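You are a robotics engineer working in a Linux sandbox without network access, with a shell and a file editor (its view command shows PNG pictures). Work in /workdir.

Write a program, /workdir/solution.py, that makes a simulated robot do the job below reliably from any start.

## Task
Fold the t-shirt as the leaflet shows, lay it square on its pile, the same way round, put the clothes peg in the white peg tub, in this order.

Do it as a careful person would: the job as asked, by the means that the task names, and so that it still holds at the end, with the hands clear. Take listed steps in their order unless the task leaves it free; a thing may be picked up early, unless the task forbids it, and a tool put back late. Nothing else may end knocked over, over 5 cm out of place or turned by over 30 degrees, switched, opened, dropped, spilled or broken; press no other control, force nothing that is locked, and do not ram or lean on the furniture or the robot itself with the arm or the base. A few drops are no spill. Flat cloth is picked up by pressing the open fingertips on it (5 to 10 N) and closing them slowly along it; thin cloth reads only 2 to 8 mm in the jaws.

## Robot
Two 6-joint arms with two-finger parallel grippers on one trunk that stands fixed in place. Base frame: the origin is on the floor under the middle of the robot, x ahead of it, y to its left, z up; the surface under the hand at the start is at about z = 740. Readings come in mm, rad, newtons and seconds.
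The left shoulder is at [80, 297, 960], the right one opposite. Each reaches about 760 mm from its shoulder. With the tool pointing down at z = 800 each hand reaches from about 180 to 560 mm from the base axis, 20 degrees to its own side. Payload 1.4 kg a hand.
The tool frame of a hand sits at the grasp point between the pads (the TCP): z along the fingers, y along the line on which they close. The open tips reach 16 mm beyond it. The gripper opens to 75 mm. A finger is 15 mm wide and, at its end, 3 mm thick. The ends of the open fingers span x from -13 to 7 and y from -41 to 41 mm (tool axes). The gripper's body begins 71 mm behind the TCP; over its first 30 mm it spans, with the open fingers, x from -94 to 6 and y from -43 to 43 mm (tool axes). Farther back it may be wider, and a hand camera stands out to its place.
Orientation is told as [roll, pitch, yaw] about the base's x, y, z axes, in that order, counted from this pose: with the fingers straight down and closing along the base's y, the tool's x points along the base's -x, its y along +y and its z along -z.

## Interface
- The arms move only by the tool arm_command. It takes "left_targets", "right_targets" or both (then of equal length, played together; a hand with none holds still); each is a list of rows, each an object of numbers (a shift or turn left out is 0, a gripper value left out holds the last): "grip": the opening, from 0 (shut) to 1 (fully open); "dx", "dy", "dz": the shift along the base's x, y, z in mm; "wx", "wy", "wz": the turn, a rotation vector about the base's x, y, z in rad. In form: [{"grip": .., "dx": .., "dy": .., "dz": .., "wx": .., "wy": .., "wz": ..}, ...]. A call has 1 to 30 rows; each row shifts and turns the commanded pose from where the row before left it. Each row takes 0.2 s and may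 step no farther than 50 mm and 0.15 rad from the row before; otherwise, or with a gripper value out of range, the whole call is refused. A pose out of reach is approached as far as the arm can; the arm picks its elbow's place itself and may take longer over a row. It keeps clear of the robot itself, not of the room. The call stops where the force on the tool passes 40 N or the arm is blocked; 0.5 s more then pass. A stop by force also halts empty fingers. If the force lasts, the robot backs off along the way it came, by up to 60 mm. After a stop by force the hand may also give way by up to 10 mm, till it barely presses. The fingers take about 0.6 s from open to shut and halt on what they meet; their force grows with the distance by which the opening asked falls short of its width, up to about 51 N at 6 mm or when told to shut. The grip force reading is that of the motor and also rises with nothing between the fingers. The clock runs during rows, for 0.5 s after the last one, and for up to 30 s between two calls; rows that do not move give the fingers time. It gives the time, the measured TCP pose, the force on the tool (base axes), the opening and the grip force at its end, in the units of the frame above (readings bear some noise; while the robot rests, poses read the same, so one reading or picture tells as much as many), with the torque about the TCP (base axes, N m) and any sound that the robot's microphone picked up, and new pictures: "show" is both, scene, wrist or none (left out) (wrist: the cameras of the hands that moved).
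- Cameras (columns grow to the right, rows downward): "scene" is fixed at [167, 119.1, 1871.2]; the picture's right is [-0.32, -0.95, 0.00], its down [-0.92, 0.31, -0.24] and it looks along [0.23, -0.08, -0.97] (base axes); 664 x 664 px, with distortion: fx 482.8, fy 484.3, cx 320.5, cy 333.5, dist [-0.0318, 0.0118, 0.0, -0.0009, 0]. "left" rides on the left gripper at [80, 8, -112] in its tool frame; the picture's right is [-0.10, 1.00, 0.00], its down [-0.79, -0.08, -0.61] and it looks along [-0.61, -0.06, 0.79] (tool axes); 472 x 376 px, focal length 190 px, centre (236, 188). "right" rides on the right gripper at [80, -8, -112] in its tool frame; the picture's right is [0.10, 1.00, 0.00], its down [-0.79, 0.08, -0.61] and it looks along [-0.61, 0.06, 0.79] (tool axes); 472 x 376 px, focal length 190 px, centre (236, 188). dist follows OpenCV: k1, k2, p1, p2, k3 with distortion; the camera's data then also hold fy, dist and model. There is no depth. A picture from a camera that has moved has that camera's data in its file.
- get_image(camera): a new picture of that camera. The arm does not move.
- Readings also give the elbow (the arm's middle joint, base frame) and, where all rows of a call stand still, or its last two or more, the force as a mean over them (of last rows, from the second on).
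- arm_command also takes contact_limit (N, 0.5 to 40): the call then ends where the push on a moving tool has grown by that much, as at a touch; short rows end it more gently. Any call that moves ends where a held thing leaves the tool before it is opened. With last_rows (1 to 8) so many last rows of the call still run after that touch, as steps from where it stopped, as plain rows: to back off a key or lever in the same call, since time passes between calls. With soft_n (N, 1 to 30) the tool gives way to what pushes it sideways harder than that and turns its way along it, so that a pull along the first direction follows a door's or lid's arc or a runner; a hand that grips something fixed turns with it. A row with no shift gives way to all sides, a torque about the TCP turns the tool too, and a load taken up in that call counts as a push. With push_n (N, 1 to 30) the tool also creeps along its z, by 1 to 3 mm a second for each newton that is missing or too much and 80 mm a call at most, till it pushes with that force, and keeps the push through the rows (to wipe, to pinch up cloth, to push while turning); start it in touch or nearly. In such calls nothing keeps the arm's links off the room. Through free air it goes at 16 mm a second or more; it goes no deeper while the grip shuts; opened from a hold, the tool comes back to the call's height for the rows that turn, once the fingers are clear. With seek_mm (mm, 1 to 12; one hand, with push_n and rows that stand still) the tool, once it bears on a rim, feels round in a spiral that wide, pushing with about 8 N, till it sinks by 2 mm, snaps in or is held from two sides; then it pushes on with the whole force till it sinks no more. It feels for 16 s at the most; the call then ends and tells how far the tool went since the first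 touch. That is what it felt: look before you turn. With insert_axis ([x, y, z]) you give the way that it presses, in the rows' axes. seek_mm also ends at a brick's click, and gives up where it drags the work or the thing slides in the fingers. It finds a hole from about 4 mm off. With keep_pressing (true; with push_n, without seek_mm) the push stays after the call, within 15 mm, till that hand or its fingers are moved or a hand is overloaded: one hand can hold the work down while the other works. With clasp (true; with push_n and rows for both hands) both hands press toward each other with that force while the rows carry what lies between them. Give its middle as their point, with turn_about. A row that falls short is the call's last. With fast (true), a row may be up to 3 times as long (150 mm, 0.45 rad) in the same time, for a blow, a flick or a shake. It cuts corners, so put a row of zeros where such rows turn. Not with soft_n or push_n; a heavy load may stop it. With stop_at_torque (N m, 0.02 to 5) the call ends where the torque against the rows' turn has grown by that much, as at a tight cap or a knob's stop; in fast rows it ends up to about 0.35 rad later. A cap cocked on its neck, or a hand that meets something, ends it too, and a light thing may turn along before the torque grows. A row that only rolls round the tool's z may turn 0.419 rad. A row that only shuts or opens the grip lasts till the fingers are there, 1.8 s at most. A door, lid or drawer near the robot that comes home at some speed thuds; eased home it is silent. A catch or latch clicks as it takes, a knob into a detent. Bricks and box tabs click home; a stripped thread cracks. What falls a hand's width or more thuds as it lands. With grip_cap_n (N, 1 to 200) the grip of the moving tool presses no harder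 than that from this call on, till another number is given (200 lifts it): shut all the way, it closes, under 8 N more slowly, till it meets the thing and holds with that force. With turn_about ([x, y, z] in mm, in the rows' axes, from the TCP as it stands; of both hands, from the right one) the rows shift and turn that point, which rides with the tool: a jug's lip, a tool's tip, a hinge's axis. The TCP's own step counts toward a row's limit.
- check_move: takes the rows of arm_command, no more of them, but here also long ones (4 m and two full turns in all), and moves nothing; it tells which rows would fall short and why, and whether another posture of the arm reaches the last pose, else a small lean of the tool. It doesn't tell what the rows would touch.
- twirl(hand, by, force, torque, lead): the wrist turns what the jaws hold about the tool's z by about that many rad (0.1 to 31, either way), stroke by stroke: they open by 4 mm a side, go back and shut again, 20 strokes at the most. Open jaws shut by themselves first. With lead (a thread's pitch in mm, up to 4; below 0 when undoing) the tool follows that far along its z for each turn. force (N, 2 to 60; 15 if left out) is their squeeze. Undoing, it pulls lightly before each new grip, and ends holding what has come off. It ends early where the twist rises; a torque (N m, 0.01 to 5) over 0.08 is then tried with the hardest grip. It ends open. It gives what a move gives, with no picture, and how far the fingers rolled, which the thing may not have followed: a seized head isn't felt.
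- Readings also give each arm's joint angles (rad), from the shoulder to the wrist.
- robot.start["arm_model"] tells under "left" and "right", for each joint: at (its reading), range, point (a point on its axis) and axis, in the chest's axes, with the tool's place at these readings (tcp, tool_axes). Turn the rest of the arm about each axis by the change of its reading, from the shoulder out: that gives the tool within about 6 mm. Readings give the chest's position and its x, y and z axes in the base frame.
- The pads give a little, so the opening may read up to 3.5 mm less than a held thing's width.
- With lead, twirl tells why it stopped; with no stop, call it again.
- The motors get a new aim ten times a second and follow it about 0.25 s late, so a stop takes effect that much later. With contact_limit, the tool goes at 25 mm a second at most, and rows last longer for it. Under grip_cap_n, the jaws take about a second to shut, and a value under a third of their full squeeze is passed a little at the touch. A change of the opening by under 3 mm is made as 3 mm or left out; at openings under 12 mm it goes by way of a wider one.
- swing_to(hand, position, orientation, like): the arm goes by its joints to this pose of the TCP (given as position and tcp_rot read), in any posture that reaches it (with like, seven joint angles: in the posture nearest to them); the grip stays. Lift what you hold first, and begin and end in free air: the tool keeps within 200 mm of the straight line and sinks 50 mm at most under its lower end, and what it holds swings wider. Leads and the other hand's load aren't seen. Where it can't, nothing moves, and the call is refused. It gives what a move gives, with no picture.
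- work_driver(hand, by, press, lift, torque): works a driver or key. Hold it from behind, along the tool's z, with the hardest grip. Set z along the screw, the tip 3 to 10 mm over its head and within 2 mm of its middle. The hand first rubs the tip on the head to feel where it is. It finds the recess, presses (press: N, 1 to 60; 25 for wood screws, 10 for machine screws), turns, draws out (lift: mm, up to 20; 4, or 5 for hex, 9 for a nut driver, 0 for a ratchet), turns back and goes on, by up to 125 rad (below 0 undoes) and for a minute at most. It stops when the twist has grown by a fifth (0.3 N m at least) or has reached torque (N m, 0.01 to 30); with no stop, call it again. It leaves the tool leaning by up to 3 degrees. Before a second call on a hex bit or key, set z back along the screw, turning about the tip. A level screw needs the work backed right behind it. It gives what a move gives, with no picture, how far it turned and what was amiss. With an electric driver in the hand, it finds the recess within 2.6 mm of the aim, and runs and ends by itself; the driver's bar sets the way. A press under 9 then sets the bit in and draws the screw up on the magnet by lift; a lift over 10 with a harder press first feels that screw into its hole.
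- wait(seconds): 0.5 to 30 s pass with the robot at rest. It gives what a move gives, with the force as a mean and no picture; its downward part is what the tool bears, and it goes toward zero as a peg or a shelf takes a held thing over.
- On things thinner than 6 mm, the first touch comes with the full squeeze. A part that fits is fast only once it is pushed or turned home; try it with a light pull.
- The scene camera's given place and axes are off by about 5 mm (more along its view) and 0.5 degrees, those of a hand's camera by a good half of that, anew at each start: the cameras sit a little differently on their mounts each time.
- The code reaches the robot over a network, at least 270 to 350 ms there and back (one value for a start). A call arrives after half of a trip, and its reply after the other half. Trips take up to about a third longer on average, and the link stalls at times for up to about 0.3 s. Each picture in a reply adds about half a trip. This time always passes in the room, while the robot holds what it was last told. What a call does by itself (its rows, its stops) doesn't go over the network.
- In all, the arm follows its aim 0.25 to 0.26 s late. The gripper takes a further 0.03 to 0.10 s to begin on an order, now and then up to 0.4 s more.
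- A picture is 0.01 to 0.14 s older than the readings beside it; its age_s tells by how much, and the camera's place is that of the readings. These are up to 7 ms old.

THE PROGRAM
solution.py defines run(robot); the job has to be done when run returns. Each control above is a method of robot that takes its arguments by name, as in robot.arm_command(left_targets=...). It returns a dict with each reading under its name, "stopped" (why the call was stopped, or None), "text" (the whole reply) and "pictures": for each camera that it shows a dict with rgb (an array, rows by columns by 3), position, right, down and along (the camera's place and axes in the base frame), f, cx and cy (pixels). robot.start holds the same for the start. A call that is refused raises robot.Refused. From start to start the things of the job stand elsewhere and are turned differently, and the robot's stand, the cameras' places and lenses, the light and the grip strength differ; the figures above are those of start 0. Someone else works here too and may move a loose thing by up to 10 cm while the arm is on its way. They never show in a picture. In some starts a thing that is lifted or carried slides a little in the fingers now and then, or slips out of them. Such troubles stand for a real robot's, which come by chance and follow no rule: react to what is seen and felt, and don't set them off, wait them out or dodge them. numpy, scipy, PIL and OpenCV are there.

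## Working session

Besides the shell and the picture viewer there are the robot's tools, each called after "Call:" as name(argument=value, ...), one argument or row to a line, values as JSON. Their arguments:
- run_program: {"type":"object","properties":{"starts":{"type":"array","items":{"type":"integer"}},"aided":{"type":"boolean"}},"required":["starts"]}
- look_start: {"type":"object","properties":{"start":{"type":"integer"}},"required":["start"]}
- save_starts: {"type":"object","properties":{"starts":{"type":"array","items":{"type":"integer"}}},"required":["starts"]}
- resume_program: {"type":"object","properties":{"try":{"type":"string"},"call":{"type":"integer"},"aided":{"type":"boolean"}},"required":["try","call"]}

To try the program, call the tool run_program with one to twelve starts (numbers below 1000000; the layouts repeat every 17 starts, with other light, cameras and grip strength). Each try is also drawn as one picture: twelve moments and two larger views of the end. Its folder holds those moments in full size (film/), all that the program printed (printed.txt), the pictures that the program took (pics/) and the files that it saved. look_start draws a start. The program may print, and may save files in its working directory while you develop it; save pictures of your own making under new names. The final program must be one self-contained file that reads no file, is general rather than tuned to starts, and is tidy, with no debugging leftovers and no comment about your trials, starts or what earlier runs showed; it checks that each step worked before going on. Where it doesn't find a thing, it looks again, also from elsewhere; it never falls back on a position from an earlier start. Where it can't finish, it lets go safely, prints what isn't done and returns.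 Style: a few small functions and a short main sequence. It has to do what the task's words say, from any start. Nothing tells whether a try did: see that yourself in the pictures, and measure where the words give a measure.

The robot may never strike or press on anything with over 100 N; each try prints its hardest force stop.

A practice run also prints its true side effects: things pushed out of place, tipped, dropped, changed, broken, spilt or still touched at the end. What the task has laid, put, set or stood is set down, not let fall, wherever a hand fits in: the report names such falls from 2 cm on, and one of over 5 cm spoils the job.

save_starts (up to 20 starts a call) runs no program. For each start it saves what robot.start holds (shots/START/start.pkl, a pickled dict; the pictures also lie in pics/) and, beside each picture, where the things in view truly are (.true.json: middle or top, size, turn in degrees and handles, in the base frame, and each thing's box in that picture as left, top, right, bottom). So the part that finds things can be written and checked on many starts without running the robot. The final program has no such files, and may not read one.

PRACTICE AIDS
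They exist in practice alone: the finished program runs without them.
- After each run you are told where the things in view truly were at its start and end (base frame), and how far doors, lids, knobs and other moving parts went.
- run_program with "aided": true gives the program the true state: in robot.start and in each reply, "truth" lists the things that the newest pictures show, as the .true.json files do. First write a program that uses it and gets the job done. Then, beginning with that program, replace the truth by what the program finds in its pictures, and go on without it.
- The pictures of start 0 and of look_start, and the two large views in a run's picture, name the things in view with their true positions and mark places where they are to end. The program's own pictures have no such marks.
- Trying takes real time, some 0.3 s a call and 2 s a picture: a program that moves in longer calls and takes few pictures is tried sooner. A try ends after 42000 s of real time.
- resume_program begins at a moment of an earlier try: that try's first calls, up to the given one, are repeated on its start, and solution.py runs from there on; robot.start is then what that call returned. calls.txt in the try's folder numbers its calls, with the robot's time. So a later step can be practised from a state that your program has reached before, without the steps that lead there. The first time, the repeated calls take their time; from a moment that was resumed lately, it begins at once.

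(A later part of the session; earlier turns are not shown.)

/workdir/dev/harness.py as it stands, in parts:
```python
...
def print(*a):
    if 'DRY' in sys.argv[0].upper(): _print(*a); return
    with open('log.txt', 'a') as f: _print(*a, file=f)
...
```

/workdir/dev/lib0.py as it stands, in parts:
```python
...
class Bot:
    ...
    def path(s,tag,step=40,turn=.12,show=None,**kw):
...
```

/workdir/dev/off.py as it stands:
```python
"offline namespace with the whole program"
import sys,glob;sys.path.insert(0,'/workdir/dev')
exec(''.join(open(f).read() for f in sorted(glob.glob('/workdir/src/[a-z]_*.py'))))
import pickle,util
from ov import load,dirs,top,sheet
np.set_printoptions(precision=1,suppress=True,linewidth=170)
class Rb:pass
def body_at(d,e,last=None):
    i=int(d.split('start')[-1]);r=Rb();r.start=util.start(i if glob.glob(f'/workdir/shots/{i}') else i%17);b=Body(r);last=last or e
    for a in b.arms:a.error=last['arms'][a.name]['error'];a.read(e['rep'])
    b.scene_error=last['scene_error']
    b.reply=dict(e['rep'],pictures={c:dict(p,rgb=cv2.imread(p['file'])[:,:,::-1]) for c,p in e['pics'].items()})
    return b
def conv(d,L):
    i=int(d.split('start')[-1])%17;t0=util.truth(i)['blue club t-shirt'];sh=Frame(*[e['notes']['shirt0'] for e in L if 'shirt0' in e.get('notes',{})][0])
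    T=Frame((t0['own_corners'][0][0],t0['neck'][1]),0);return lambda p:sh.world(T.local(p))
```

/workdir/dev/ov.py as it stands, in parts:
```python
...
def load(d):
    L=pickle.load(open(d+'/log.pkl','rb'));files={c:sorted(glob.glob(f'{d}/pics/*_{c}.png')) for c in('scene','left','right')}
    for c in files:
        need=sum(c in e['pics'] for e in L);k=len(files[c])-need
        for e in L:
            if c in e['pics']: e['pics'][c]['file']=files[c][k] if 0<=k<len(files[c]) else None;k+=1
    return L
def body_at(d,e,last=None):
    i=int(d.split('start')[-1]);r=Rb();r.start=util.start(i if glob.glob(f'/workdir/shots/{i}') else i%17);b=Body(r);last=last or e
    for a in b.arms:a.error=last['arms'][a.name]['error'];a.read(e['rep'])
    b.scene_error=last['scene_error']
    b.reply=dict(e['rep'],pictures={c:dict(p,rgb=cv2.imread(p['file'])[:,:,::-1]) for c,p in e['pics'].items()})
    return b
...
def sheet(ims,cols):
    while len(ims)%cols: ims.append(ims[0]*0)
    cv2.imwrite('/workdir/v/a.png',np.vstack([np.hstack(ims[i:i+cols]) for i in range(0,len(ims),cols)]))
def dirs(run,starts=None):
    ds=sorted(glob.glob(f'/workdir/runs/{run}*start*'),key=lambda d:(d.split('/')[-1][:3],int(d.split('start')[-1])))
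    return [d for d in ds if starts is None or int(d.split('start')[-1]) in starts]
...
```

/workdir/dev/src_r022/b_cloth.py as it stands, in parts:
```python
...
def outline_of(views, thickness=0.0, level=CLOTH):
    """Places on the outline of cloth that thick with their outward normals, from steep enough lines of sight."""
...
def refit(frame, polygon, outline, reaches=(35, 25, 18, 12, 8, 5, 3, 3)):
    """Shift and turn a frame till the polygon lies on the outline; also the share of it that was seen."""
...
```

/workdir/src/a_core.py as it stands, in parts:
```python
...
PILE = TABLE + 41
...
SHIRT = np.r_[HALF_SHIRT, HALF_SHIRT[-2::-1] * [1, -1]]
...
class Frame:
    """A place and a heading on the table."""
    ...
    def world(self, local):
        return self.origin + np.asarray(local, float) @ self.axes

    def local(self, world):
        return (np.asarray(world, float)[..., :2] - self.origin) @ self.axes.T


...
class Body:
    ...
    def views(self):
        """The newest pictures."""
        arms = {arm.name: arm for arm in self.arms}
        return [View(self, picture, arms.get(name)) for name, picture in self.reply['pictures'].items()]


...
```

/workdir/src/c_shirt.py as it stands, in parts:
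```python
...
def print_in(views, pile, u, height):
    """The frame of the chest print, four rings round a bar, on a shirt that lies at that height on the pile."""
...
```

View /workdir/v/st031.png

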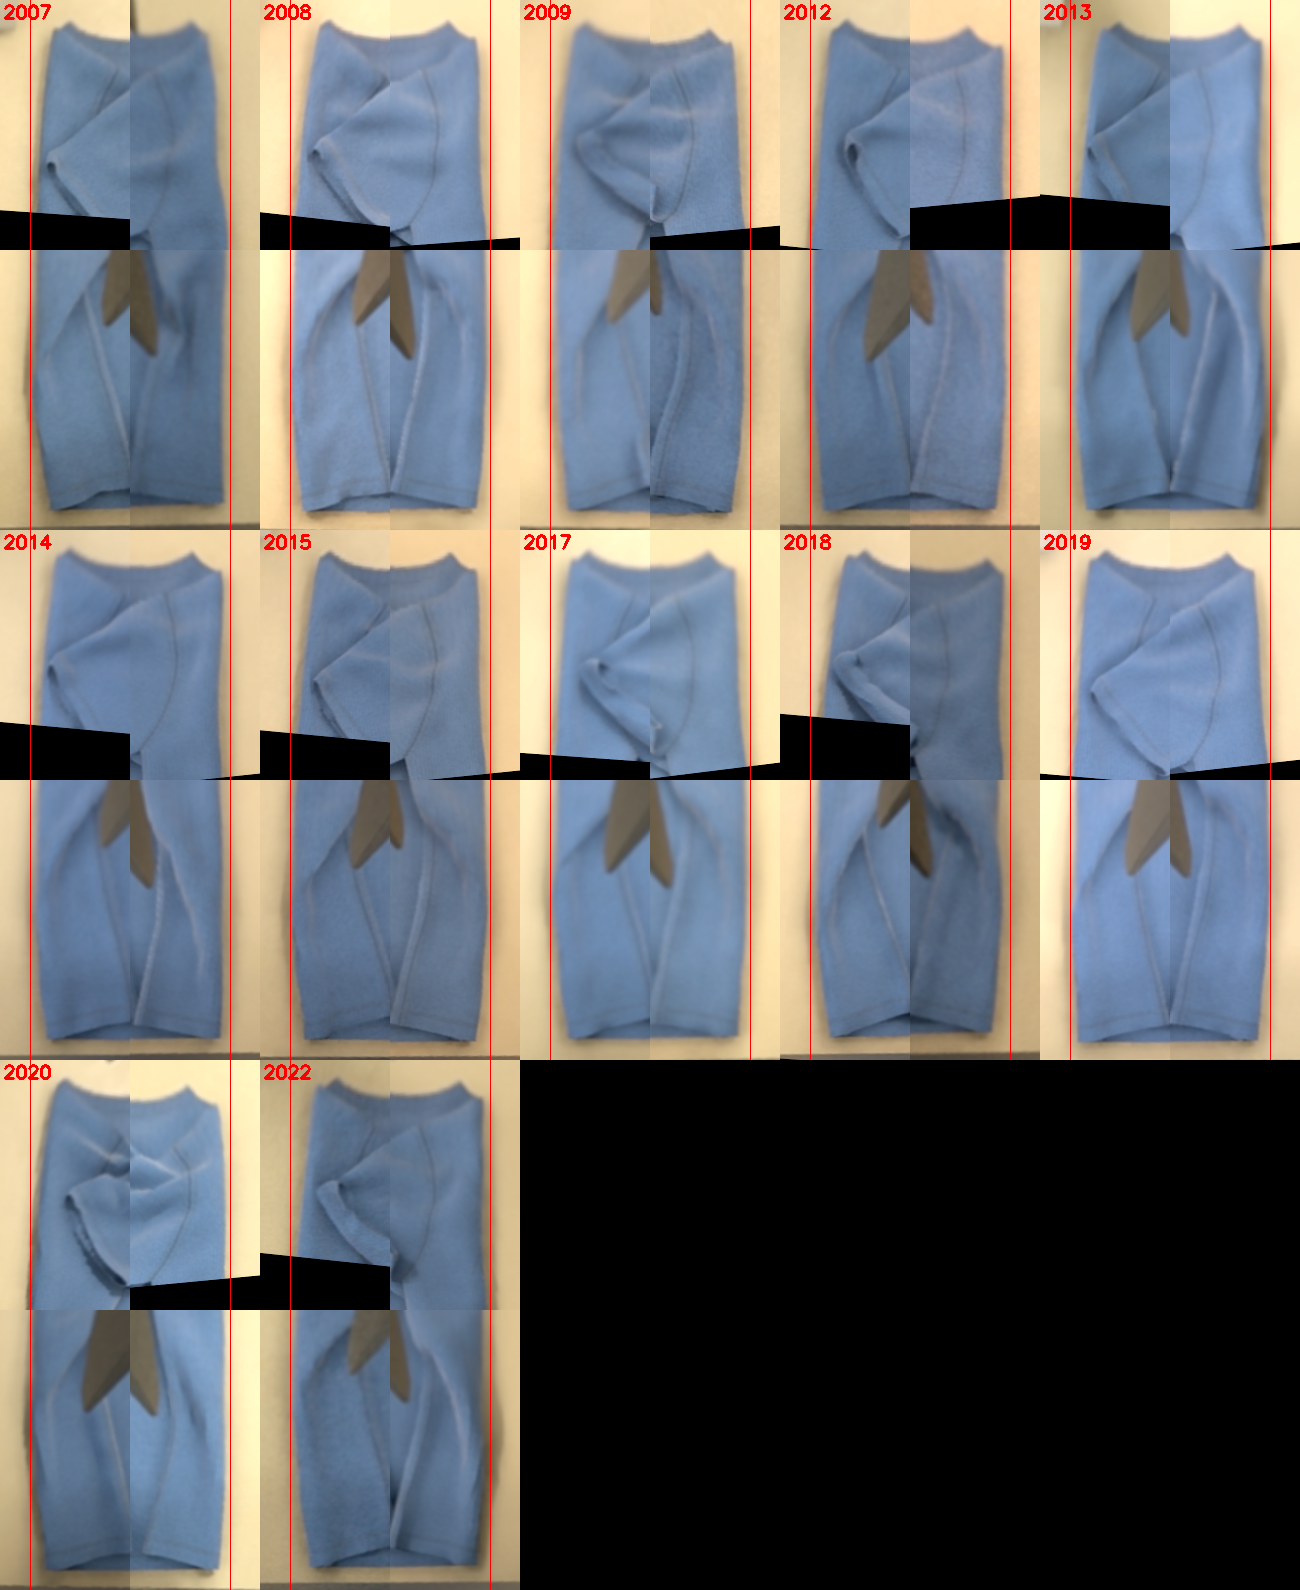

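View /workdir/v/pa031.png

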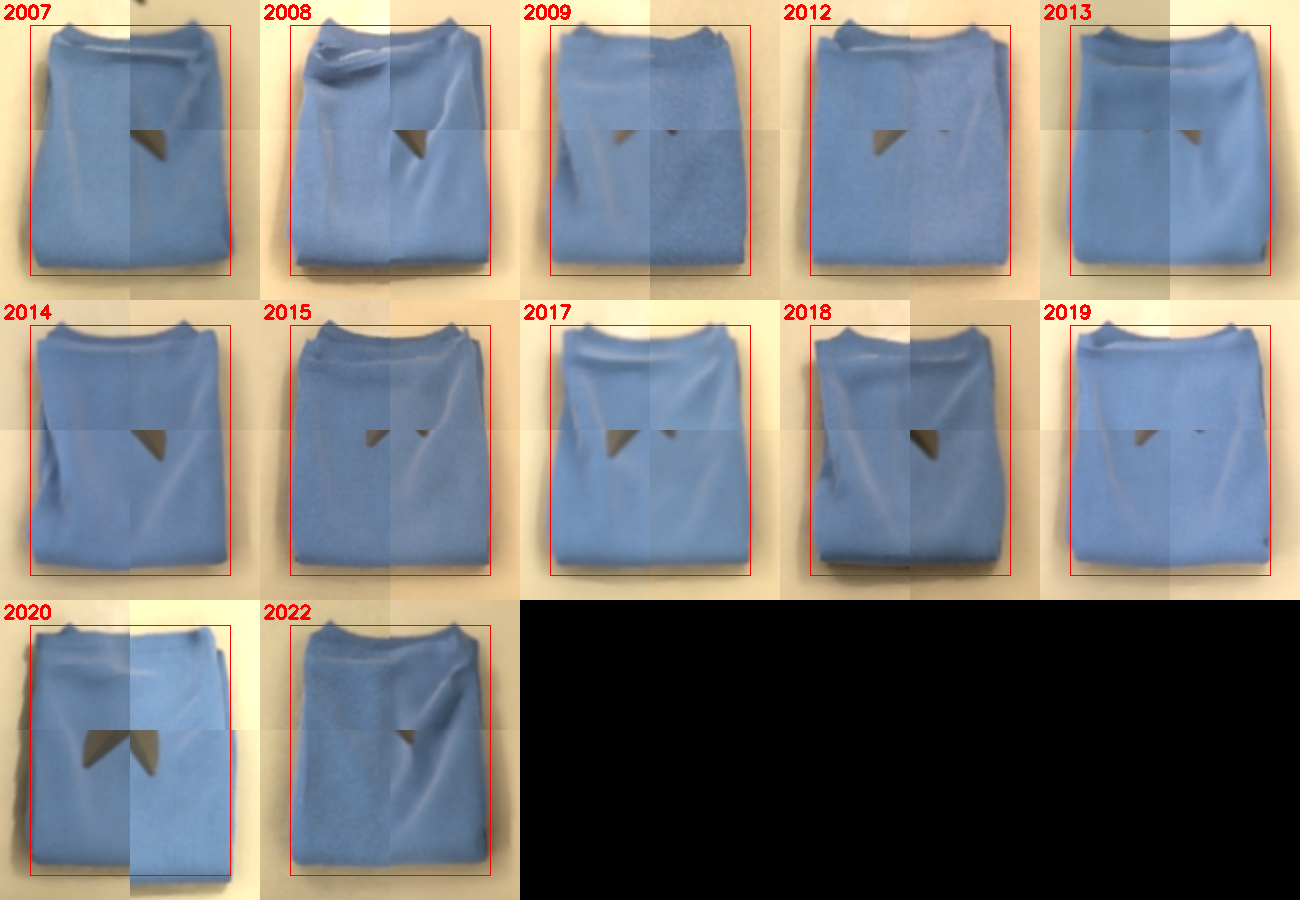

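```bash
cd /workdir && cat dev/pk.py | head -60; python - <<'E' 2>&1 | grep -v "WARN\|Warn\|nanm"
import sys;sys.path.insert(0,'/workdir/dev')
from pk import *
d=dirs('031',[2017])[0];L=load(d)
for k,e in enumerate(L):
    if e.get('notes'): print(k,e['who'],{a:(np.round(np.hstack([np.ravel(x) for x in b]),1) if isinstance(b,(tuple,list)) else b) for a,b in e['notes'].items() if b is not None})
E
grep -n -i "block" runs/031_start2020/*.txt | cut -c1-250
```

```text
"collect tagged views of run 020"
import sys;sys.path.insert(0,'/workdir/dev')
from off import *
def tagged(R,tags,starts=None):
    for d in dirs(R,starts):
        L=load(d);cv=conv(d,L);T={};s=int(d.split('start')[-1])
        for k,e in enumerate(L):
            for t in e['rep'].get('truth',[]):
                if 'clothes' in t['name']: T['peg']=Frame(cv(t['centre']),t['yaw'])
                if 'peg tub' in t['name']: T['tub']=Frame(cv(t.get('centre') or t['top']),t['yaw'])
            if e.get('notes',{}).get('tag') in tags: yield s,k,e['notes']['tag'],body_at(d,e).views(),dict(T)
4 travel {'shirt0': array([168.4, -19.8,  -0.1])}
43 travel {'strip': array([406.9, -27.5,  -1.3, 472.2, 185.6])}
50 travel {'strip': array([520.1, -42.8,  -1.3, 474.2, 183.4])}
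64 travel {'pack': array([397.8, -42.3,  -1. , 230.2, 190.4])}
72 travel {'pack': array([358.1,   4.5,  -7.8, 230.2, 190.4])}
Traceback (most recent call last):
TypeError: unsupported operand type(s) for *: 'NoneType' and 'float'

During handling of the above exception, another exception occurred:

Traceback (most recent call last):
  File "<stdin>", line 5, in <module>
TypeError: unsupported operand type(s) for *: 'NoneType' and 'float'
runs/031_start2020/log.txt:100:    !! stopped in row 10 (right hand): the arm was blocked; the commanded pose is now the measured one
```

```bash
cd /workdir && sed -n 92,106p runs/031_start2020/log.txt | cut -c1-260; python - <<'E' 2>&1 | grep -v "WARN\|Warn\|nanm"
import sys;sys.path.insert(0,'/workdir/dev')
from pk import *
d=dirs('031',[2017])[0];L=load(d)
for k,e in enumerate(L):
    if e.get('notes') and k>60: print(k,e['who'],str(e['notes'])[:200])
ims=[]
for k,e in enumerate(L):
    if 60<k<100:
        try: vs=body_at(d,e).views()
        except Exception as x: continue
        for v in vs:
            im=np.clip(v.rgb,0,255).astype(np.uint8)[:,:,::-1].copy();cv2.putText(im,f'{k} {v.arm.name}',(3,18),0,.6,(0,0,255),2);ims.append(im)
print(len(ims))
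sheet(ims[4:20],4)
E
```

```text
 58 pinch_end t=169.5 T=74164 l tip [303.4  96.4 753.5] miss [-7.2 -0.3  1.2] F [-0.9, -1.5, -5.2] w 2.8 57.7 
 58 pinch_end t=169.5 T=74164 r tip [317.7 -31.  761.1] miss [7.1 8.5 8.8] F [-0.6, -0.5, -4.1] w 4.2 58.1 
 59 fold_hem  t=173.8 T=74341 l tip [377.6 103.3 881.1] miss [-2.3 -0.5 -8.9] F [-6.5, 1.0, -2.4] w 2.8 58.3 
 59 fold_hem  t=173.8 T=74341 r tip [385.5 -42.3 894.5] miss [5.5 4.2 4.5] F [-6.3, -2.0, -2.0] w 4.2 57.9 
 60 fold_hem  t=177.1 T=74472 l tip [492.4 108.  770. ] miss [ 5.4 -3.3  6. ] F [-10.3, 2.3, 1.0] w 2.8 57.8 
 60 fold_hem  t=177.1 T=74472 r tip [497.6 -33.6 769.5] miss [7.4 5.3 5.5] F [-10.5, -3.2, 0.7] w 4.2 57.6 
 61 let_go    t=180.6 T=74554 l tip [529.4 117.3 843. ] miss [0. 0. 0.] F [7.0, -2.8, 0.7] w 29.7 0.1 NOT OK
 61 let_go    t=180.6 T=74554 r tip [534.3 -47.  844.2] miss [0. 0. 0.] F [-9.7, -3.0, -1.3] w 30.1 0.1 NOT OK
    !! stopped in row 10 (right hand): the arm was blocked; the commanded pose is now the measured one
 62 let_go    t=182.4 T=74558 l tip [528.6 117.5 923.5] miss [-0.8  0.2  0.5] F [10.2, -2.5, 1.7] w 29.7 0.1 
 62 let_go    t=182.4 T=74558 r tip [537.5 -44.9 926.4] miss [3.2 2.1 2.2] F [9.2, 3.2, 1.1] w 30.1 0.0 
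 63 travel    t=187.2 T=74570 l tip [325.9 169.1 950.9] miss [-0.7 -0.1  0.9] F [7.3, -1.8, 1.8] w 74.9 0.1 
 63 travel    t=187.2 T=74570 r tip [330.6 -99.  951.1] miss [3.9 1.8 1.1] F [7.5, 3.3, 3.1] w 74.9 0.0 
 64 travel    t=189.6 T=74577 l tip [438.3 166.7 950.6] miss [ 1.6 -2.6  0.6] F [-5.9, 1.0, -1.3] w 74.9 0.1 
 64 travel    t=189.6 T=74577 r tip [438.6 -98.4 948.3] miss [ 2.   2.3 -1.7] F [-11.0, -4.6, -4.6] w 74.9 0.1 
64 travel {'pack': (array([397.8, -42.3]), np.float64(-1.049296350901297), array([230.2, 190.4]))}
72 travel {'pack': (array([358.1,   4.5]), np.float64(-7.794749431823175), array([230.2, 190.4]))}
76 travel {'pilefit': (array([375.4, 401.7]), np.float64(0.7407520626645915), None)}
86 carry {'offsets': (np.float64(33.88180758014991), np.float64(-13.425260949327994), np.float64(-2.0))}
92 travel {'offsets': (np.float64(6.981025560084886), np.float64(0.7063590240093218), np.float64(2.0))}
20
```

View /workdir/v/a.png

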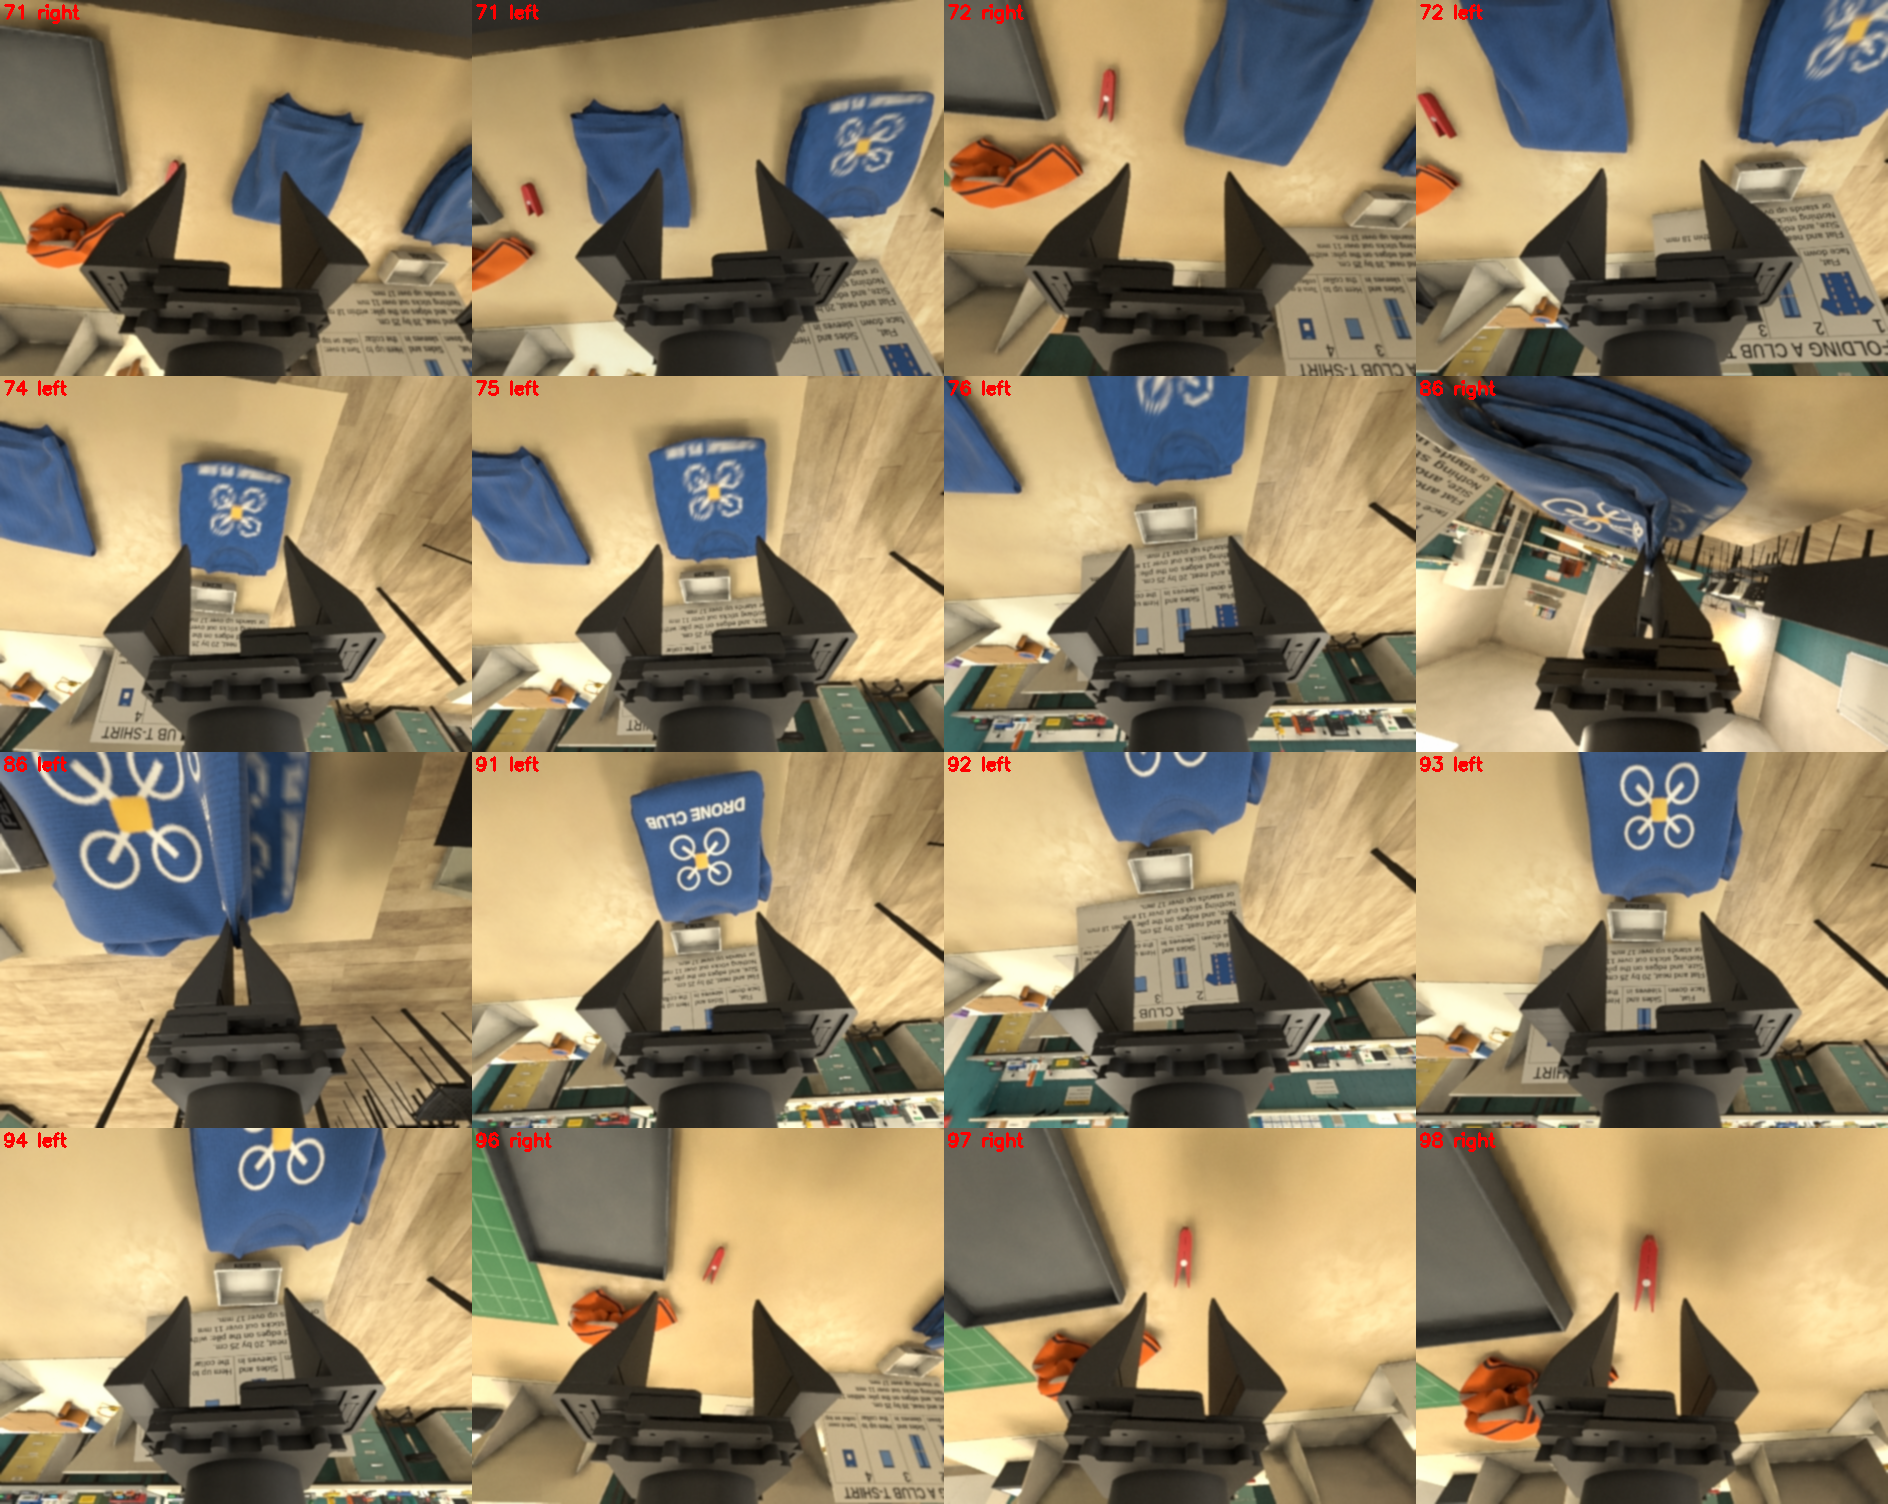

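```bash
cd /workdir && cat > dev/lt.py <<'E'
"lt.py R..: left-side protrusion at lay time against the final one"
import sys;sys.path.insert(0,'/workdir/dev')
from pk import *
US = np.arange(-105, 106, 15)
def prof(views, fr, th=10):
    p, n = outline_of(views, th, PILE + 4); p = fr.local(p); n = n @ fr.axes.T
    return np.array([[np.median(s * p[m, 1]) if (m := (s * n[:, 1] > .6) & (abs(p[:, 0] - u) < 8) & (abs(s * p[:, 1] - 105) < 45)).sum() > 2 else np.nan for u in US] for s in (1, -1)])
ims=[]
for R in sys.argv[1:]:
  for d in dirs(R):
    L=load(d);N=lambda t:[k for k,e in enumerate(L) if t in e.get('notes',{})]
    K=[k for k in N('offsets') if L[k]['who']=='travel']
    if not K: continue
    pile=Frame(*L[N('pilefit')[0]]['notes']['pilefit'][:2])
    k=K[0];vs=[v for e in L[k-1:k+1] for v in body_at(d,e).views()];z=prof(vs,pile)
    pr=print_in(vs[:1],pile,-10,PILE+26)
    zz=prof(vs,Frame(pr.world((22,0)),pr.heading))
    s=f'{R} {d[-4:]} final out {(np.nanmax(z,1)-np.nanmedian(z,1)).round()} max/print {np.nanmax(zz,1).round()} |'
    for j in N('offsets'):
        if L[j]['who']=='travel': continue
        v=[v for v in body_at(d,L[j]).views() if v.arm.name=='left'];pr=print_in(v,pile,-10,PILE+26)
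        if pr is None: s+=' none';continue
        y=prof(v,Frame(pr.origin,pr.heading))[0]
        s+=f' lay {np.round(L[j]["notes"]["offsets"])} {np.nanmax(y[8:]).round()}'
        if R==sys.argv[-1]:
            im=top(v[0],pile,(-60,190),(-90,160),1.0,PILE+12);cv2.putText(im,d[-4:],(3,18),0,.6,(0,0,255),2);ims.append(im)
    print(s)
sheet(ims,5)
E
python dev/lt.py 025 030 031 2>&1 | grep -v "WARN\|Warn\|nanm"
```

```text
025 1003 final out [15.  5.] max/print [119. 113.] | lay [ 29. -12.  -2.] 113.0 lay [31.  0.  2.] 115.0
025 1004 final out [ 8. 10.] max/print [120. 112.] | lay [ 27. -22.  -8.] 126.0 lay [31. -2.  0.] 114.0
025 1005 final out [6. 7.] max/print [113.  93.] | lay [48. -7.  2.] 109.0
025 1006 final out [ 5. 12.] max/print [101. 123.] | lay [ 13. -10.  -2.] 110.0
025 1007 final out [9. 8.] max/print [102. 109.] | lay [21.  2.  0.] 99.0
025 1008 final out [ 3. 12.] max/print [108. 109.] | lay [28. -8.  0.] 108.0
025 1009 final out [9. 8.] max/print [116. 107.] | lay [ 32. -20.  -2.] 118.0 lay [ 39. -20.  -4.] 123.0 lay [44. -8.  0.] 123.0
025 1010 final out [15.  8.] max/print [119. 103.] | lay [28. -4.  0.] 116.0
025 1013 final out [ 7. 12.] max/print [115. 116.] | lay [ 18. -20.  -6.] 110.0 lay [19. -6. -2.] 117.0
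025 1016 final out [ 9. 10.] max/print [107. 108.] | lay [ 31. -12.  -2.] 107.0 lay [ 39. -14.  -4.] 114.0
025 1017 final out [6. 9.] max/print [106. 119.] | lay [ 25. -14.  -6.] 109.0 lay [20. -9. -4.] 112.0
025 1018 final out [ 3. 12.] max/print [ 95. 113.] | lay [25.  2.  2.] 95.0
030 1003 final out [6. 4.] max/print [114. 103.] | lay [ 31. -14.  -2.] 112.0 lay [44. -2.  4.] 112.0
030 1004 final out [ 3. 10.] max/print [104. 113.] | lay [ 27. -12.  -2.] 100.0 lay [34. -2.  0.] 102.0
030 1005 final out [12.  2.] max/print [119. 105.] | lay [32. -2.  2.] 120.0
030 1006 final out [2. 4.] max/print [107.  98.] | lay [22.  1.  6.] 107.0
030 1007 final out [5. 7.] max/print [109. 110.] | lay [14. -6.  0.] 101.0
030 1008 final out [3. 5.] max/print [110. 105.] | lay [ 34. -21.   0.] 107.0 lay [41. -4.  6.] 105.0
030 1009 final out [7. 1.] max/print [103. 115.] | lay [20. -7.  2.] 107.0
030 1010 final out [5. 3.] max/print [110.  97.] | lay [25. -2.  6.] 96.0
030 1013 final out [8. 5.] max/print [111. 102.] | lay [23. -8.  2.] 112.0
030 1016 final out [8. 4.] max/print [ 99. 105.] | lay [ 19. -10.   0.] 98.0
030 1017 final out [7. 4.] max/print [104. 100.] | lay [19. -7.  2.] 104.0
030 1018 final out [3. 8.] max/print [107.  99.] | lay [39. -6.  4.] 100.0
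031 2007 final out [3. 6.] max/print [125. 102.] | lay [ 31. -16.  -4.] 114.0 lay [24. -5.  0.] 112.0
031 2008 final out [3. 6.] max/print [109. 102.] | lay [ 35. -14.  -4.] 110.0
031 2009 final out [ 3. 11.] max/print [102. 110.] | lay [37. -6.  2.] 105.0
031 2012 final out [ 8. 10.] max/print [104. 110.] | lay [26. -1.  4.] 111.0
031 2013 final out [2. 8.] max/print [108. 103.] | lay [28. -4.  0.] 103.0
031 2014 final out [8. 5.] max/print [119.  99.] | lay [31. -9.  2.] 121.0
031 2015 final out [4. 5.] max/print [110.  99.] | lay [ 33. -14.  -2.] 114.0
031 2017 final out [23.  6.] max/print [125. 107.] | lay [ 34. -13.  -2.] 127.0
031 2018 final out [2. 1.] max/print [107.  91.] | lay [23. -1.  2.] 96.0
031 2019 final out [7. 7.] max/print [104. 109.] | lay [21. -5.  2.] 103.0
031 2020 final out [9. 4.] max/print [122. 108.] | lay [ 38. -12.  -2.] 123.0
031 2022 final out [8. 5.] max/print [127.  93.] | lay [ 34. -21.  -4.] 114.0 lay [ 35. -10.   0.] 115.0
```

View /workdir/v/a.png

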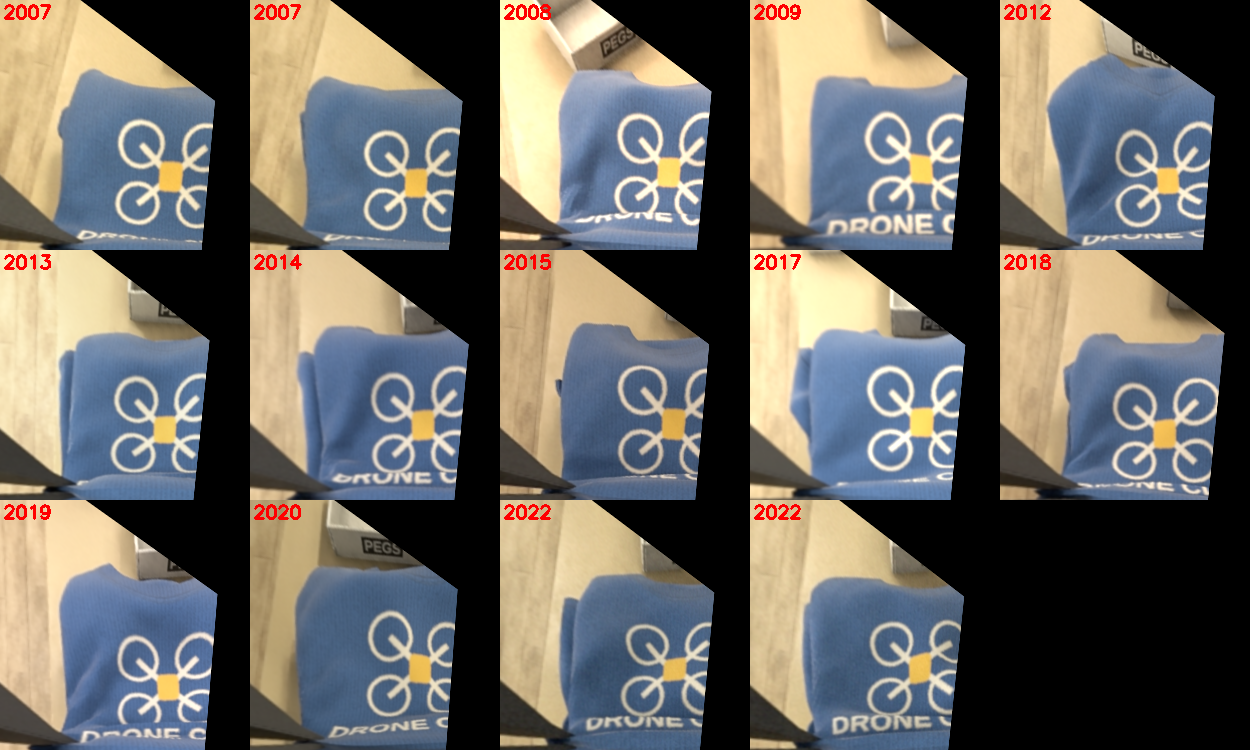

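```bash
cd /workdir && cat dev/wd.py; python dev/wd.py 031 2>&1 | grep -v "WARN\|Warn\|nanm" | cut -c1-220; cat > dev/sh.py <<'E'
"sh.py R: strip half-widths about the neck's middle line"
import sys;sys.path.insert(0,'/workdir/dev')
from pk import *
US=np.array([15,45,80,120,160,200,250,300,350,400,430,455])
for R in sys.argv[1:]:
  A=[]
  for d in dirs(R):
    L=load(d);K=[k for k,e in enumerate(L) if 'strip' in e.get('notes',{})]
    if not K: continue
    k=K[0];fr=Frame(*L[k]['notes']['strip'][:2]);sz=L[k]['notes']['strip'][2]
    vs=[v for e in L[k-2:k+1] for v in body_at(d,e).views()]
    neck,seen=refit(Frame(fr.world((sz[0]/2-482,0)),fr.heading),SHIRT[9:18],outline_of(vs[2:4],3),(15,10,8,5,3,3))
    c=fr.local(neck.world((482,0)))
    p,n=outline_of(vs,14);p=fr.local(p);n=n@fr.axes.T;p[:,0]+=482-c[0]
    z=np.array([[np.median(s*p[m,1]) if (m:=(s*n[:,1]>.6)&(abs(p[:,0]-u)<10)&(abs(s*p[:,1]-92)<30)).sum()>2 else np.nan for u in US] for s in (1,-1)])
    A.append(np.r_[z.ravel(),c[1]]);print(R,d[-4:],'neck v',c[1].round(),round(seen,2),'shoulders',(z[:,-2]-[c[1],-c[1]]).round(),'width',z.sum(0).round())
  m=np.nanmean(A,0);print(m[:-1].reshape(2,-1).round(),m[-1].round(1))
E
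python dev/sh.py 025 030 031 2>&1 | grep -v "WARN\|Warn\|nanm" | cut -c1-220; cat dev/x9.py | head -40
```

```text
"widths along the strip, the pack and the laid shirt"
import sys;sys.path.insert(0,'/workdir/dev')
from pk import *
def prof(views,fr,us,th,level=CLOTH):
    p,n=outline_of(views,th,level);p=fr.local(p);n=n@fr.axes.T;o=[]
    for s in 1,-1:
        o.append([np.median(s*p[m,1]) if (m:=(s*n[:,1]>.7)&(abs(p[:,0]-u)<12)&(abs(s*p[:,1]-100)<45)).sum()>2 else np.nan for u in us])
    return np.array(o)
S=[];P=[];Q=[];Z=[]
for d in dirs(sys.argv[1]):
    L=load(d);N=lambda t:[k for k,e in enumerate(L) if t in e.get('notes',{})]
    if len(N('pack'))<2: continue
    V=lambda k,n:[v for e in L[k-n+1:k+1] if e['pics'] for v in body_at(d,e).views()]
    k=N('strip')[-1];s=prof(V(k,3),Frame(*L[k]['notes']['strip'][:2]),[-220,-150,-75,0,60,120,160,200],16);S.append(s)
    k=N('pack')[0];p=prof(V(k,2),Frame(*L[k]['notes']['pack'][:2]),[-90,-45,0,40,80],18);P.append(p)
    k=N('pack')[-1];q=prof(V(k,2),Frame(*L[k]['notes']['pack'][:2]),[90,45,0,-40,-80],18);Q.append(q)
    k=[k for k in N('offsets') if L[k]['who']=='travel'][0];z=prof(V(k,2),Frame(*L[N('pilefit')[0]]['notes']['pilefit'][:2]),[-90,-45,0,40,80],10,PILE+4);Z.append(z)
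    f=lambda a:' '.join(f'{x:3.0f}' for x in a.sum(0))
    print(d[-3:],'strip',f(s),'| pack',f(p),'| turned',f(q),'| laid',f(z))
np.set_printoptions(precision=0)
for A in S,P,Q,Z: print(np.nanmean(A,0).tolist().__repr__()[:0],np.nanmean(A,0)[0],np.nanmean(A,0)[1])
007 strip 173 181 186 187 182 173 169 162 | pack 200 195 186 175 169 | turned 205 197 186 176 168 | laid 204 207 218 221 217
008 strip 176 183 188 184 176 176 169 163 | pack 198 199 189 182 176 | turned 205 200 193 181 175 | laid 198 197 199 206 197
009 strip 167 186 196 191 173 178 170 159 | pack 194 197 186 178 174 | turned 196 193 185 176 171 | laid 191 191 206 210 198
012 strip 175 186 194 195 182 179 176 170 | pack 201 200 197 194 189 | turned 201 199 197 192 191 | laid 195 195 198 214 194
013 strip 173 185 191 186 174 175 168 164 | pack 195 206 198 186 177 | turned 205 207 198 186 177 | laid 197 199 204 208 207
014 strip 179 186 192 185 175 174 171 167 | pack 196 186 183 178 177 | turned 197 186 183 177 176 | laid 194 202 211 214 204
015 strip 173 186 190 185 172 172 167 160 | pack 195 200 195 186 183 | turned 202 203 196 188 185 | laid 200 194 198 204 197
017 strip 171 184 190 184 173 174 171 166 | pack 198 201 191 176 173 | turned 205 202 191 177 175 | laid 195 195 212 229 227
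018 strip 167 180 183 175 166 167 165 161 | pack 186 191 177 170 171 | turned 189 191 176 170 172 | laid 191 194 193 193 193
019 strip 180 191 195 192 177 177 173 164 | pack 202 202 193 185 181 | turned 201 196 188 183 177 | laid 196 197 199 205 199
020 strip 177 189 192 191 179 185 180 169 | pack 204 200 199 197 185 | turned 196 200 201 195 189 | laid 195 209 217 227 228
022 strip 169 184 190 189 177 177 175 170 | pack 195 194 185 178 173 | turned 193 194 189 177 171 | laid 197 203 215 219 216
 [87. 92. 95. 90. 86. 93. 93. 92.] [87. 93. 96. 97. 90. 83. 79. 73.]
 [100. 100.  95.  90.  89.] [97. 98. 95. 92. 89.]
 [98. 98. 95. 92. 89.] [102.  99.  95.  89.  88.]
 [ 97.  98. 101. 105. 101.] [100. 101. 105. 108. 106.]
025 1003 neck v 0.0 1.0 shoulders [93. 98.] width [194. 194. 194. 191. 188. 187. 189. 189. 189. 191. 191. 193.]
025 1004 neck v 1.0 1.0 shoulders [84. 91.] width [190. 194. 194. 192. 190. 187. 189. 184. 183. 181. 176. 170.]
025 1005 neck v -4.0 0.97 shoulders [86. 79.] width [172. 174. 175. 172. 171. 170. 171. 170. 166. 165. 165. 164.]
025 1006 neck v -2.0 1.0 shoulders [87. 87.] width [179. 181. 180. 179. 180. 179. 172. 179. 178. 176. 174. 172.]
025 1007 neck v -3.0 1.0 shoulders [93. 88.] width [187. 188. 188. 186. 181. 181. 184. 182. 181. 181. 181. 181.]
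025 1008 neck v -0.0 1.0 shoulders [89. 93.] width [181. 185. 190. 191. 193. 188. 189. 187. 184. 183. 182. 179.]
025 1009 neck v 3.0 1.0 shoulders [85. 89.] width [178. 179. 180. 181. 178. 182. 180. 179. 178. 176. 174. 171.]
025 1010 neck v -3.0 1.0 shoulders [87. 87.] width [163. 167. 171. 175. 175. 177. 176. 174. 174. 175. 174. 173.]
025 1013 neck v -0.0 1.0 shoulders [83. 91.] width [182. 183. 188. 187. 187. 186. 184. 183. 180. 177. 174. 169.]
025 1016 neck v -6.0 1.0 shoulders [91. 83.] width [176. 178. 179. 180. 179. 176. 177. 179. 177. 176. 174. 166.]
025 1017 neck v 5.0 1.0 shoulders [80. 95.] width [169. 172. 175. 177. 177. 180. 177. 176. 175. 176. 175. 176.]
025 1018 neck v -4.0 1.0 shoulders [88. 87.] width [179. 180. 182. 183. 182. 181. 181. 181. 181. 179. 176. 171.]
[[88. 89. 91. 91. 90. 90. 90. 91. 90. 88. 86. 84.]
 [91. 92. 92. 91. 91. 92. 91. 89. 89. 90. 90. 89.]] -1.0
030 1003 neck v 2.0 1.0 shoulders [85. 93.] width [175. 180. 186. 194. 197. 197. 197. 193. 188. 182. 178. 176.]
030 1004 neck v -3.0 1.0 shoulders [75. 81.] width [180. 207. 191. 199. 207. 208. 204. 200. 187. 171. 156. 142.]
030 1005 neck v 2.0 1.0 shoulders [77. 85.] width [182. 187. 193. 201. 204. 199. 194. 187. 177. 168. 162. 157.]
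030 1006 neck v 4.0 1.0 shoulders [74. 87.] width [169. 175. 183. 194. 202. 204. 198. 194. 183. 170. 161. 153.]
030 1007 neck v -0.0 1.0 shoulders [84. 85.] width [179. 184. 191. 197. 198. 194. 195. 189. 183. 177. 169. 163.]
030 1008 neck v -2.0 1.0 shoulders [78. 80.] width [165. 173. 181. 195. 200. 202. 203. 194. 184. 169. 159. 150.]
030 1009 neck v 2.0 1.0 shoulders [80. 84.] width [165. 170. 176. 185. 194. 198. 197. 194. 184. 174. 164. 154.]
030 1010 neck v -2.0 1.0 shoulders [79. 80.] width [159. 166. 176. 185. 195. 200. 197. 191. 181. 168. 159. 152.]
030 1013 neck v 2.0 1.0 shoulders [83. 85.] width [171. 178. 182. 193. 197. 198. 197. 190. 182. 175. 168. 161.]
030 1016 neck v 1.0 1.0 shoulders [75. 82.] width [164. 168. 175. 187. 197. 204. 201. 192. 179. 166. 157. 150.]
030 1017 neck v 8.0 1.0 shoulders [73. 91.] width [161. 164. 171. 181. 188. 189. 191. 188. 178. 171. 164. 159.]
030 1018 neck v -12.0 1.0 shoulders [84. 80.] width [160. 165. 174. 184. 195. 201. 195. 190. 180. 171. 164. 159.]
[[ 84.  87.  91.  96.  99. 100.  99.  96.  91.  84.  79.  75.]
 [ 85.  89.  91.  96.  99. 100.  98.  95.  91.  87.  84.  81.]] 0.1
031 2007 neck v -2.0 0.95 shoulders [86. 83.] width [170. 171. 176. 183. 186. 186. 190. 188. 177. 172. 169. 161.]
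031 2008 neck v 5.0 1.0 shoulders [77. 93.] width [176. 185. 188. 192. 197. 192. 190. 187. 179. 173. 170. 163.]
031 2009 neck v 8.0 1.0 shoulders [73. 93.] width [164. 171. 178. 185. 187. 184. 183. 185. 180. 172. 166. 162.]
031 2012 neck v 7.0 1.0 shoulders [76. 99.] width [173. 179. 183. 190. 192. 192. 190. 187. 182. 179. 175. 173.]
031 2013 neck v -4.0 1.0 shoulders [83. 86.] width [168. 176. 180. 188. 188. 184. 182. 182. 176. 172. 169. 167.]
031 2014 neck v 4.0 1.0 shoulders [77. 95.] width [174. 179. 183. 184. 186. 185. 182. 178. 175. 174. 172. 169.]
031 2015 neck v 0.0 1.0 shoulders [80. 89.] width [170. 179. 186. 194. 196. 191. 185. 184. 177. 172. 168. 164.]
031 2017 neck v 2.0 1.0 shoulders [84. 87.] width [169. 175. 181. 189. 195. 191. 187. 186. 179. 174. 171. 168.]
031 2018 neck v -9.0 1.0 shoulders [84. 83.] width [162. 167. 175. 184. 187. 179. 173. 180. 173. 169. 167. 164.]
031 2019 neck v 2.0 1.0 shoulders [84. 88.] width [178. 179. 188. 194. 195. 194. 191. 189. 181. 175. 172. 167.]
031 2020 neck v 8.0 1.0 shoulders [ 75. 100.] width [175. 179. 186. 190. 192. 192. 190. 189. 186. 180. 175. 170.]
031 2022 neck v -2.0 1.0 shoulders [83. 90.] width [168. 172. 180. 186. 187. 189. 185. 184. 180. 176. 173. 170.]
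[[84. 87. 91. 95. 96. 94. 92. 92. 89. 85. 82. 79.]
 [87. 89. 91. 93. 95. 94. 93. 92. 89. 89. 89. 88.]] 1.7
def tagged(tag): note('tag', tag)
def true_frame(word):
    t = truth_of(BODY, word); return Frame(CONV(t.get('centre') or t['top']), t['yaw'])
def heap(body, arm, place, to, thickness):
    pinch(body, {arm: (place + [0, 30], np.array([0, -1.0]), hand_axes(0, 0))}, 66, thickness)
    body.move({arm: [Goal(at(place, TABLE + 300))]}, step=44)
    body.move({arm: [Goal(at(to, TABLE + 300)), Goal(at(to, TABLE + 70)), Goal(grip=1.0), Goal(), Goal(at(to, TABLE + 200))]}, step=44)
def grab(body, arm, peg):
    aim = pose_along(arm, peg, TABLE + 5)
    body.travel({arm: Goal(aim.tip + 110 * UP, aim.axes, 0.65)}, show='wrist', settle=True); tagged('peg110'); peg_in(body.views())
    body.move({arm: [Goal(aim.tip + 57 * UP, aim.axes), Goal(aim.tip + 45 * UP)]}, step=20, show='wrist', settle=True); tagged('peg45'); peg_in(body.views())
    body.move({arm: [Goal(aim.tip + 16 * UP)]}, step=20, settle=True)
    body.move({arm: [aim, Goal(), Goal(grip=0.0), Goal(), Goal(), Goal()]}, step=8, grip_cap_n=25)
    body.move({arm: [Goal(aim.tip + 50 * UP)]}, step=20)
def run(robot):
    body = Body(robot); shirt = survey(body)
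    put_aside(body, body.left)
    heap(body, body.right, shirt.world((250, 0)), np.array([400.0, 0]), 2)
    for u, tilt in (-70, -12), (40, -8):
        look_at(body, Frame((400, 0), 0), u, tilt=tilt); tagged('pack')
    put_aside(body, body.left)
    heap(body, body.right, np.array([400.0, 0]), np.array([330.0, -540]), 20)
    for place in (290, 400), (420, 390), (440, 270), (400, 510), (440, 150):
        tub_in(look_down(body, np.array(place, float))); tagged('tub')
    tub = true_frame('peg tub')
    tub_in(look_down(body, short_of(body, tub.origin), 225)); tagged('tub')
    peg_in(look_down(body, np.array([340.0, -260]))); tagged('peg')
    grab(body, body.right, true_frame('clothes'))
    set_down(body, body.right, pose_along(body.right, Frame(HANDOVER, 0), TABLE + 5))
    peg_in(look_down(body, short_of(body, np.array(HANDOVER, float)))); tagged('peg')
    grab(body, body.left, true_frame('clothes'))
    for place in Frame((560, 130), 90), tub:
        aim = pose_along(body.left, place, TABLE + 8)
        body.travel({body.left: Goal(aim.tip + 90 * UP, aim.axes)}, show='wrist', settle=True); tagged('below' if place is tub else 'bare'); tub_below(body.views()[0], place)
    body.move({body.left: [Goal(aim.tip + 20 * UP), aim, Goal(), Goal(grip=0.42), Goal(), Goal(aim.tip - 45 * aim.axes[:, 2]), Goal(aim.tip + 110 * UP)]}, step=20)
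    peg_in(look_down(body, short_of(body, tub.origin))); tagged('intub')
```

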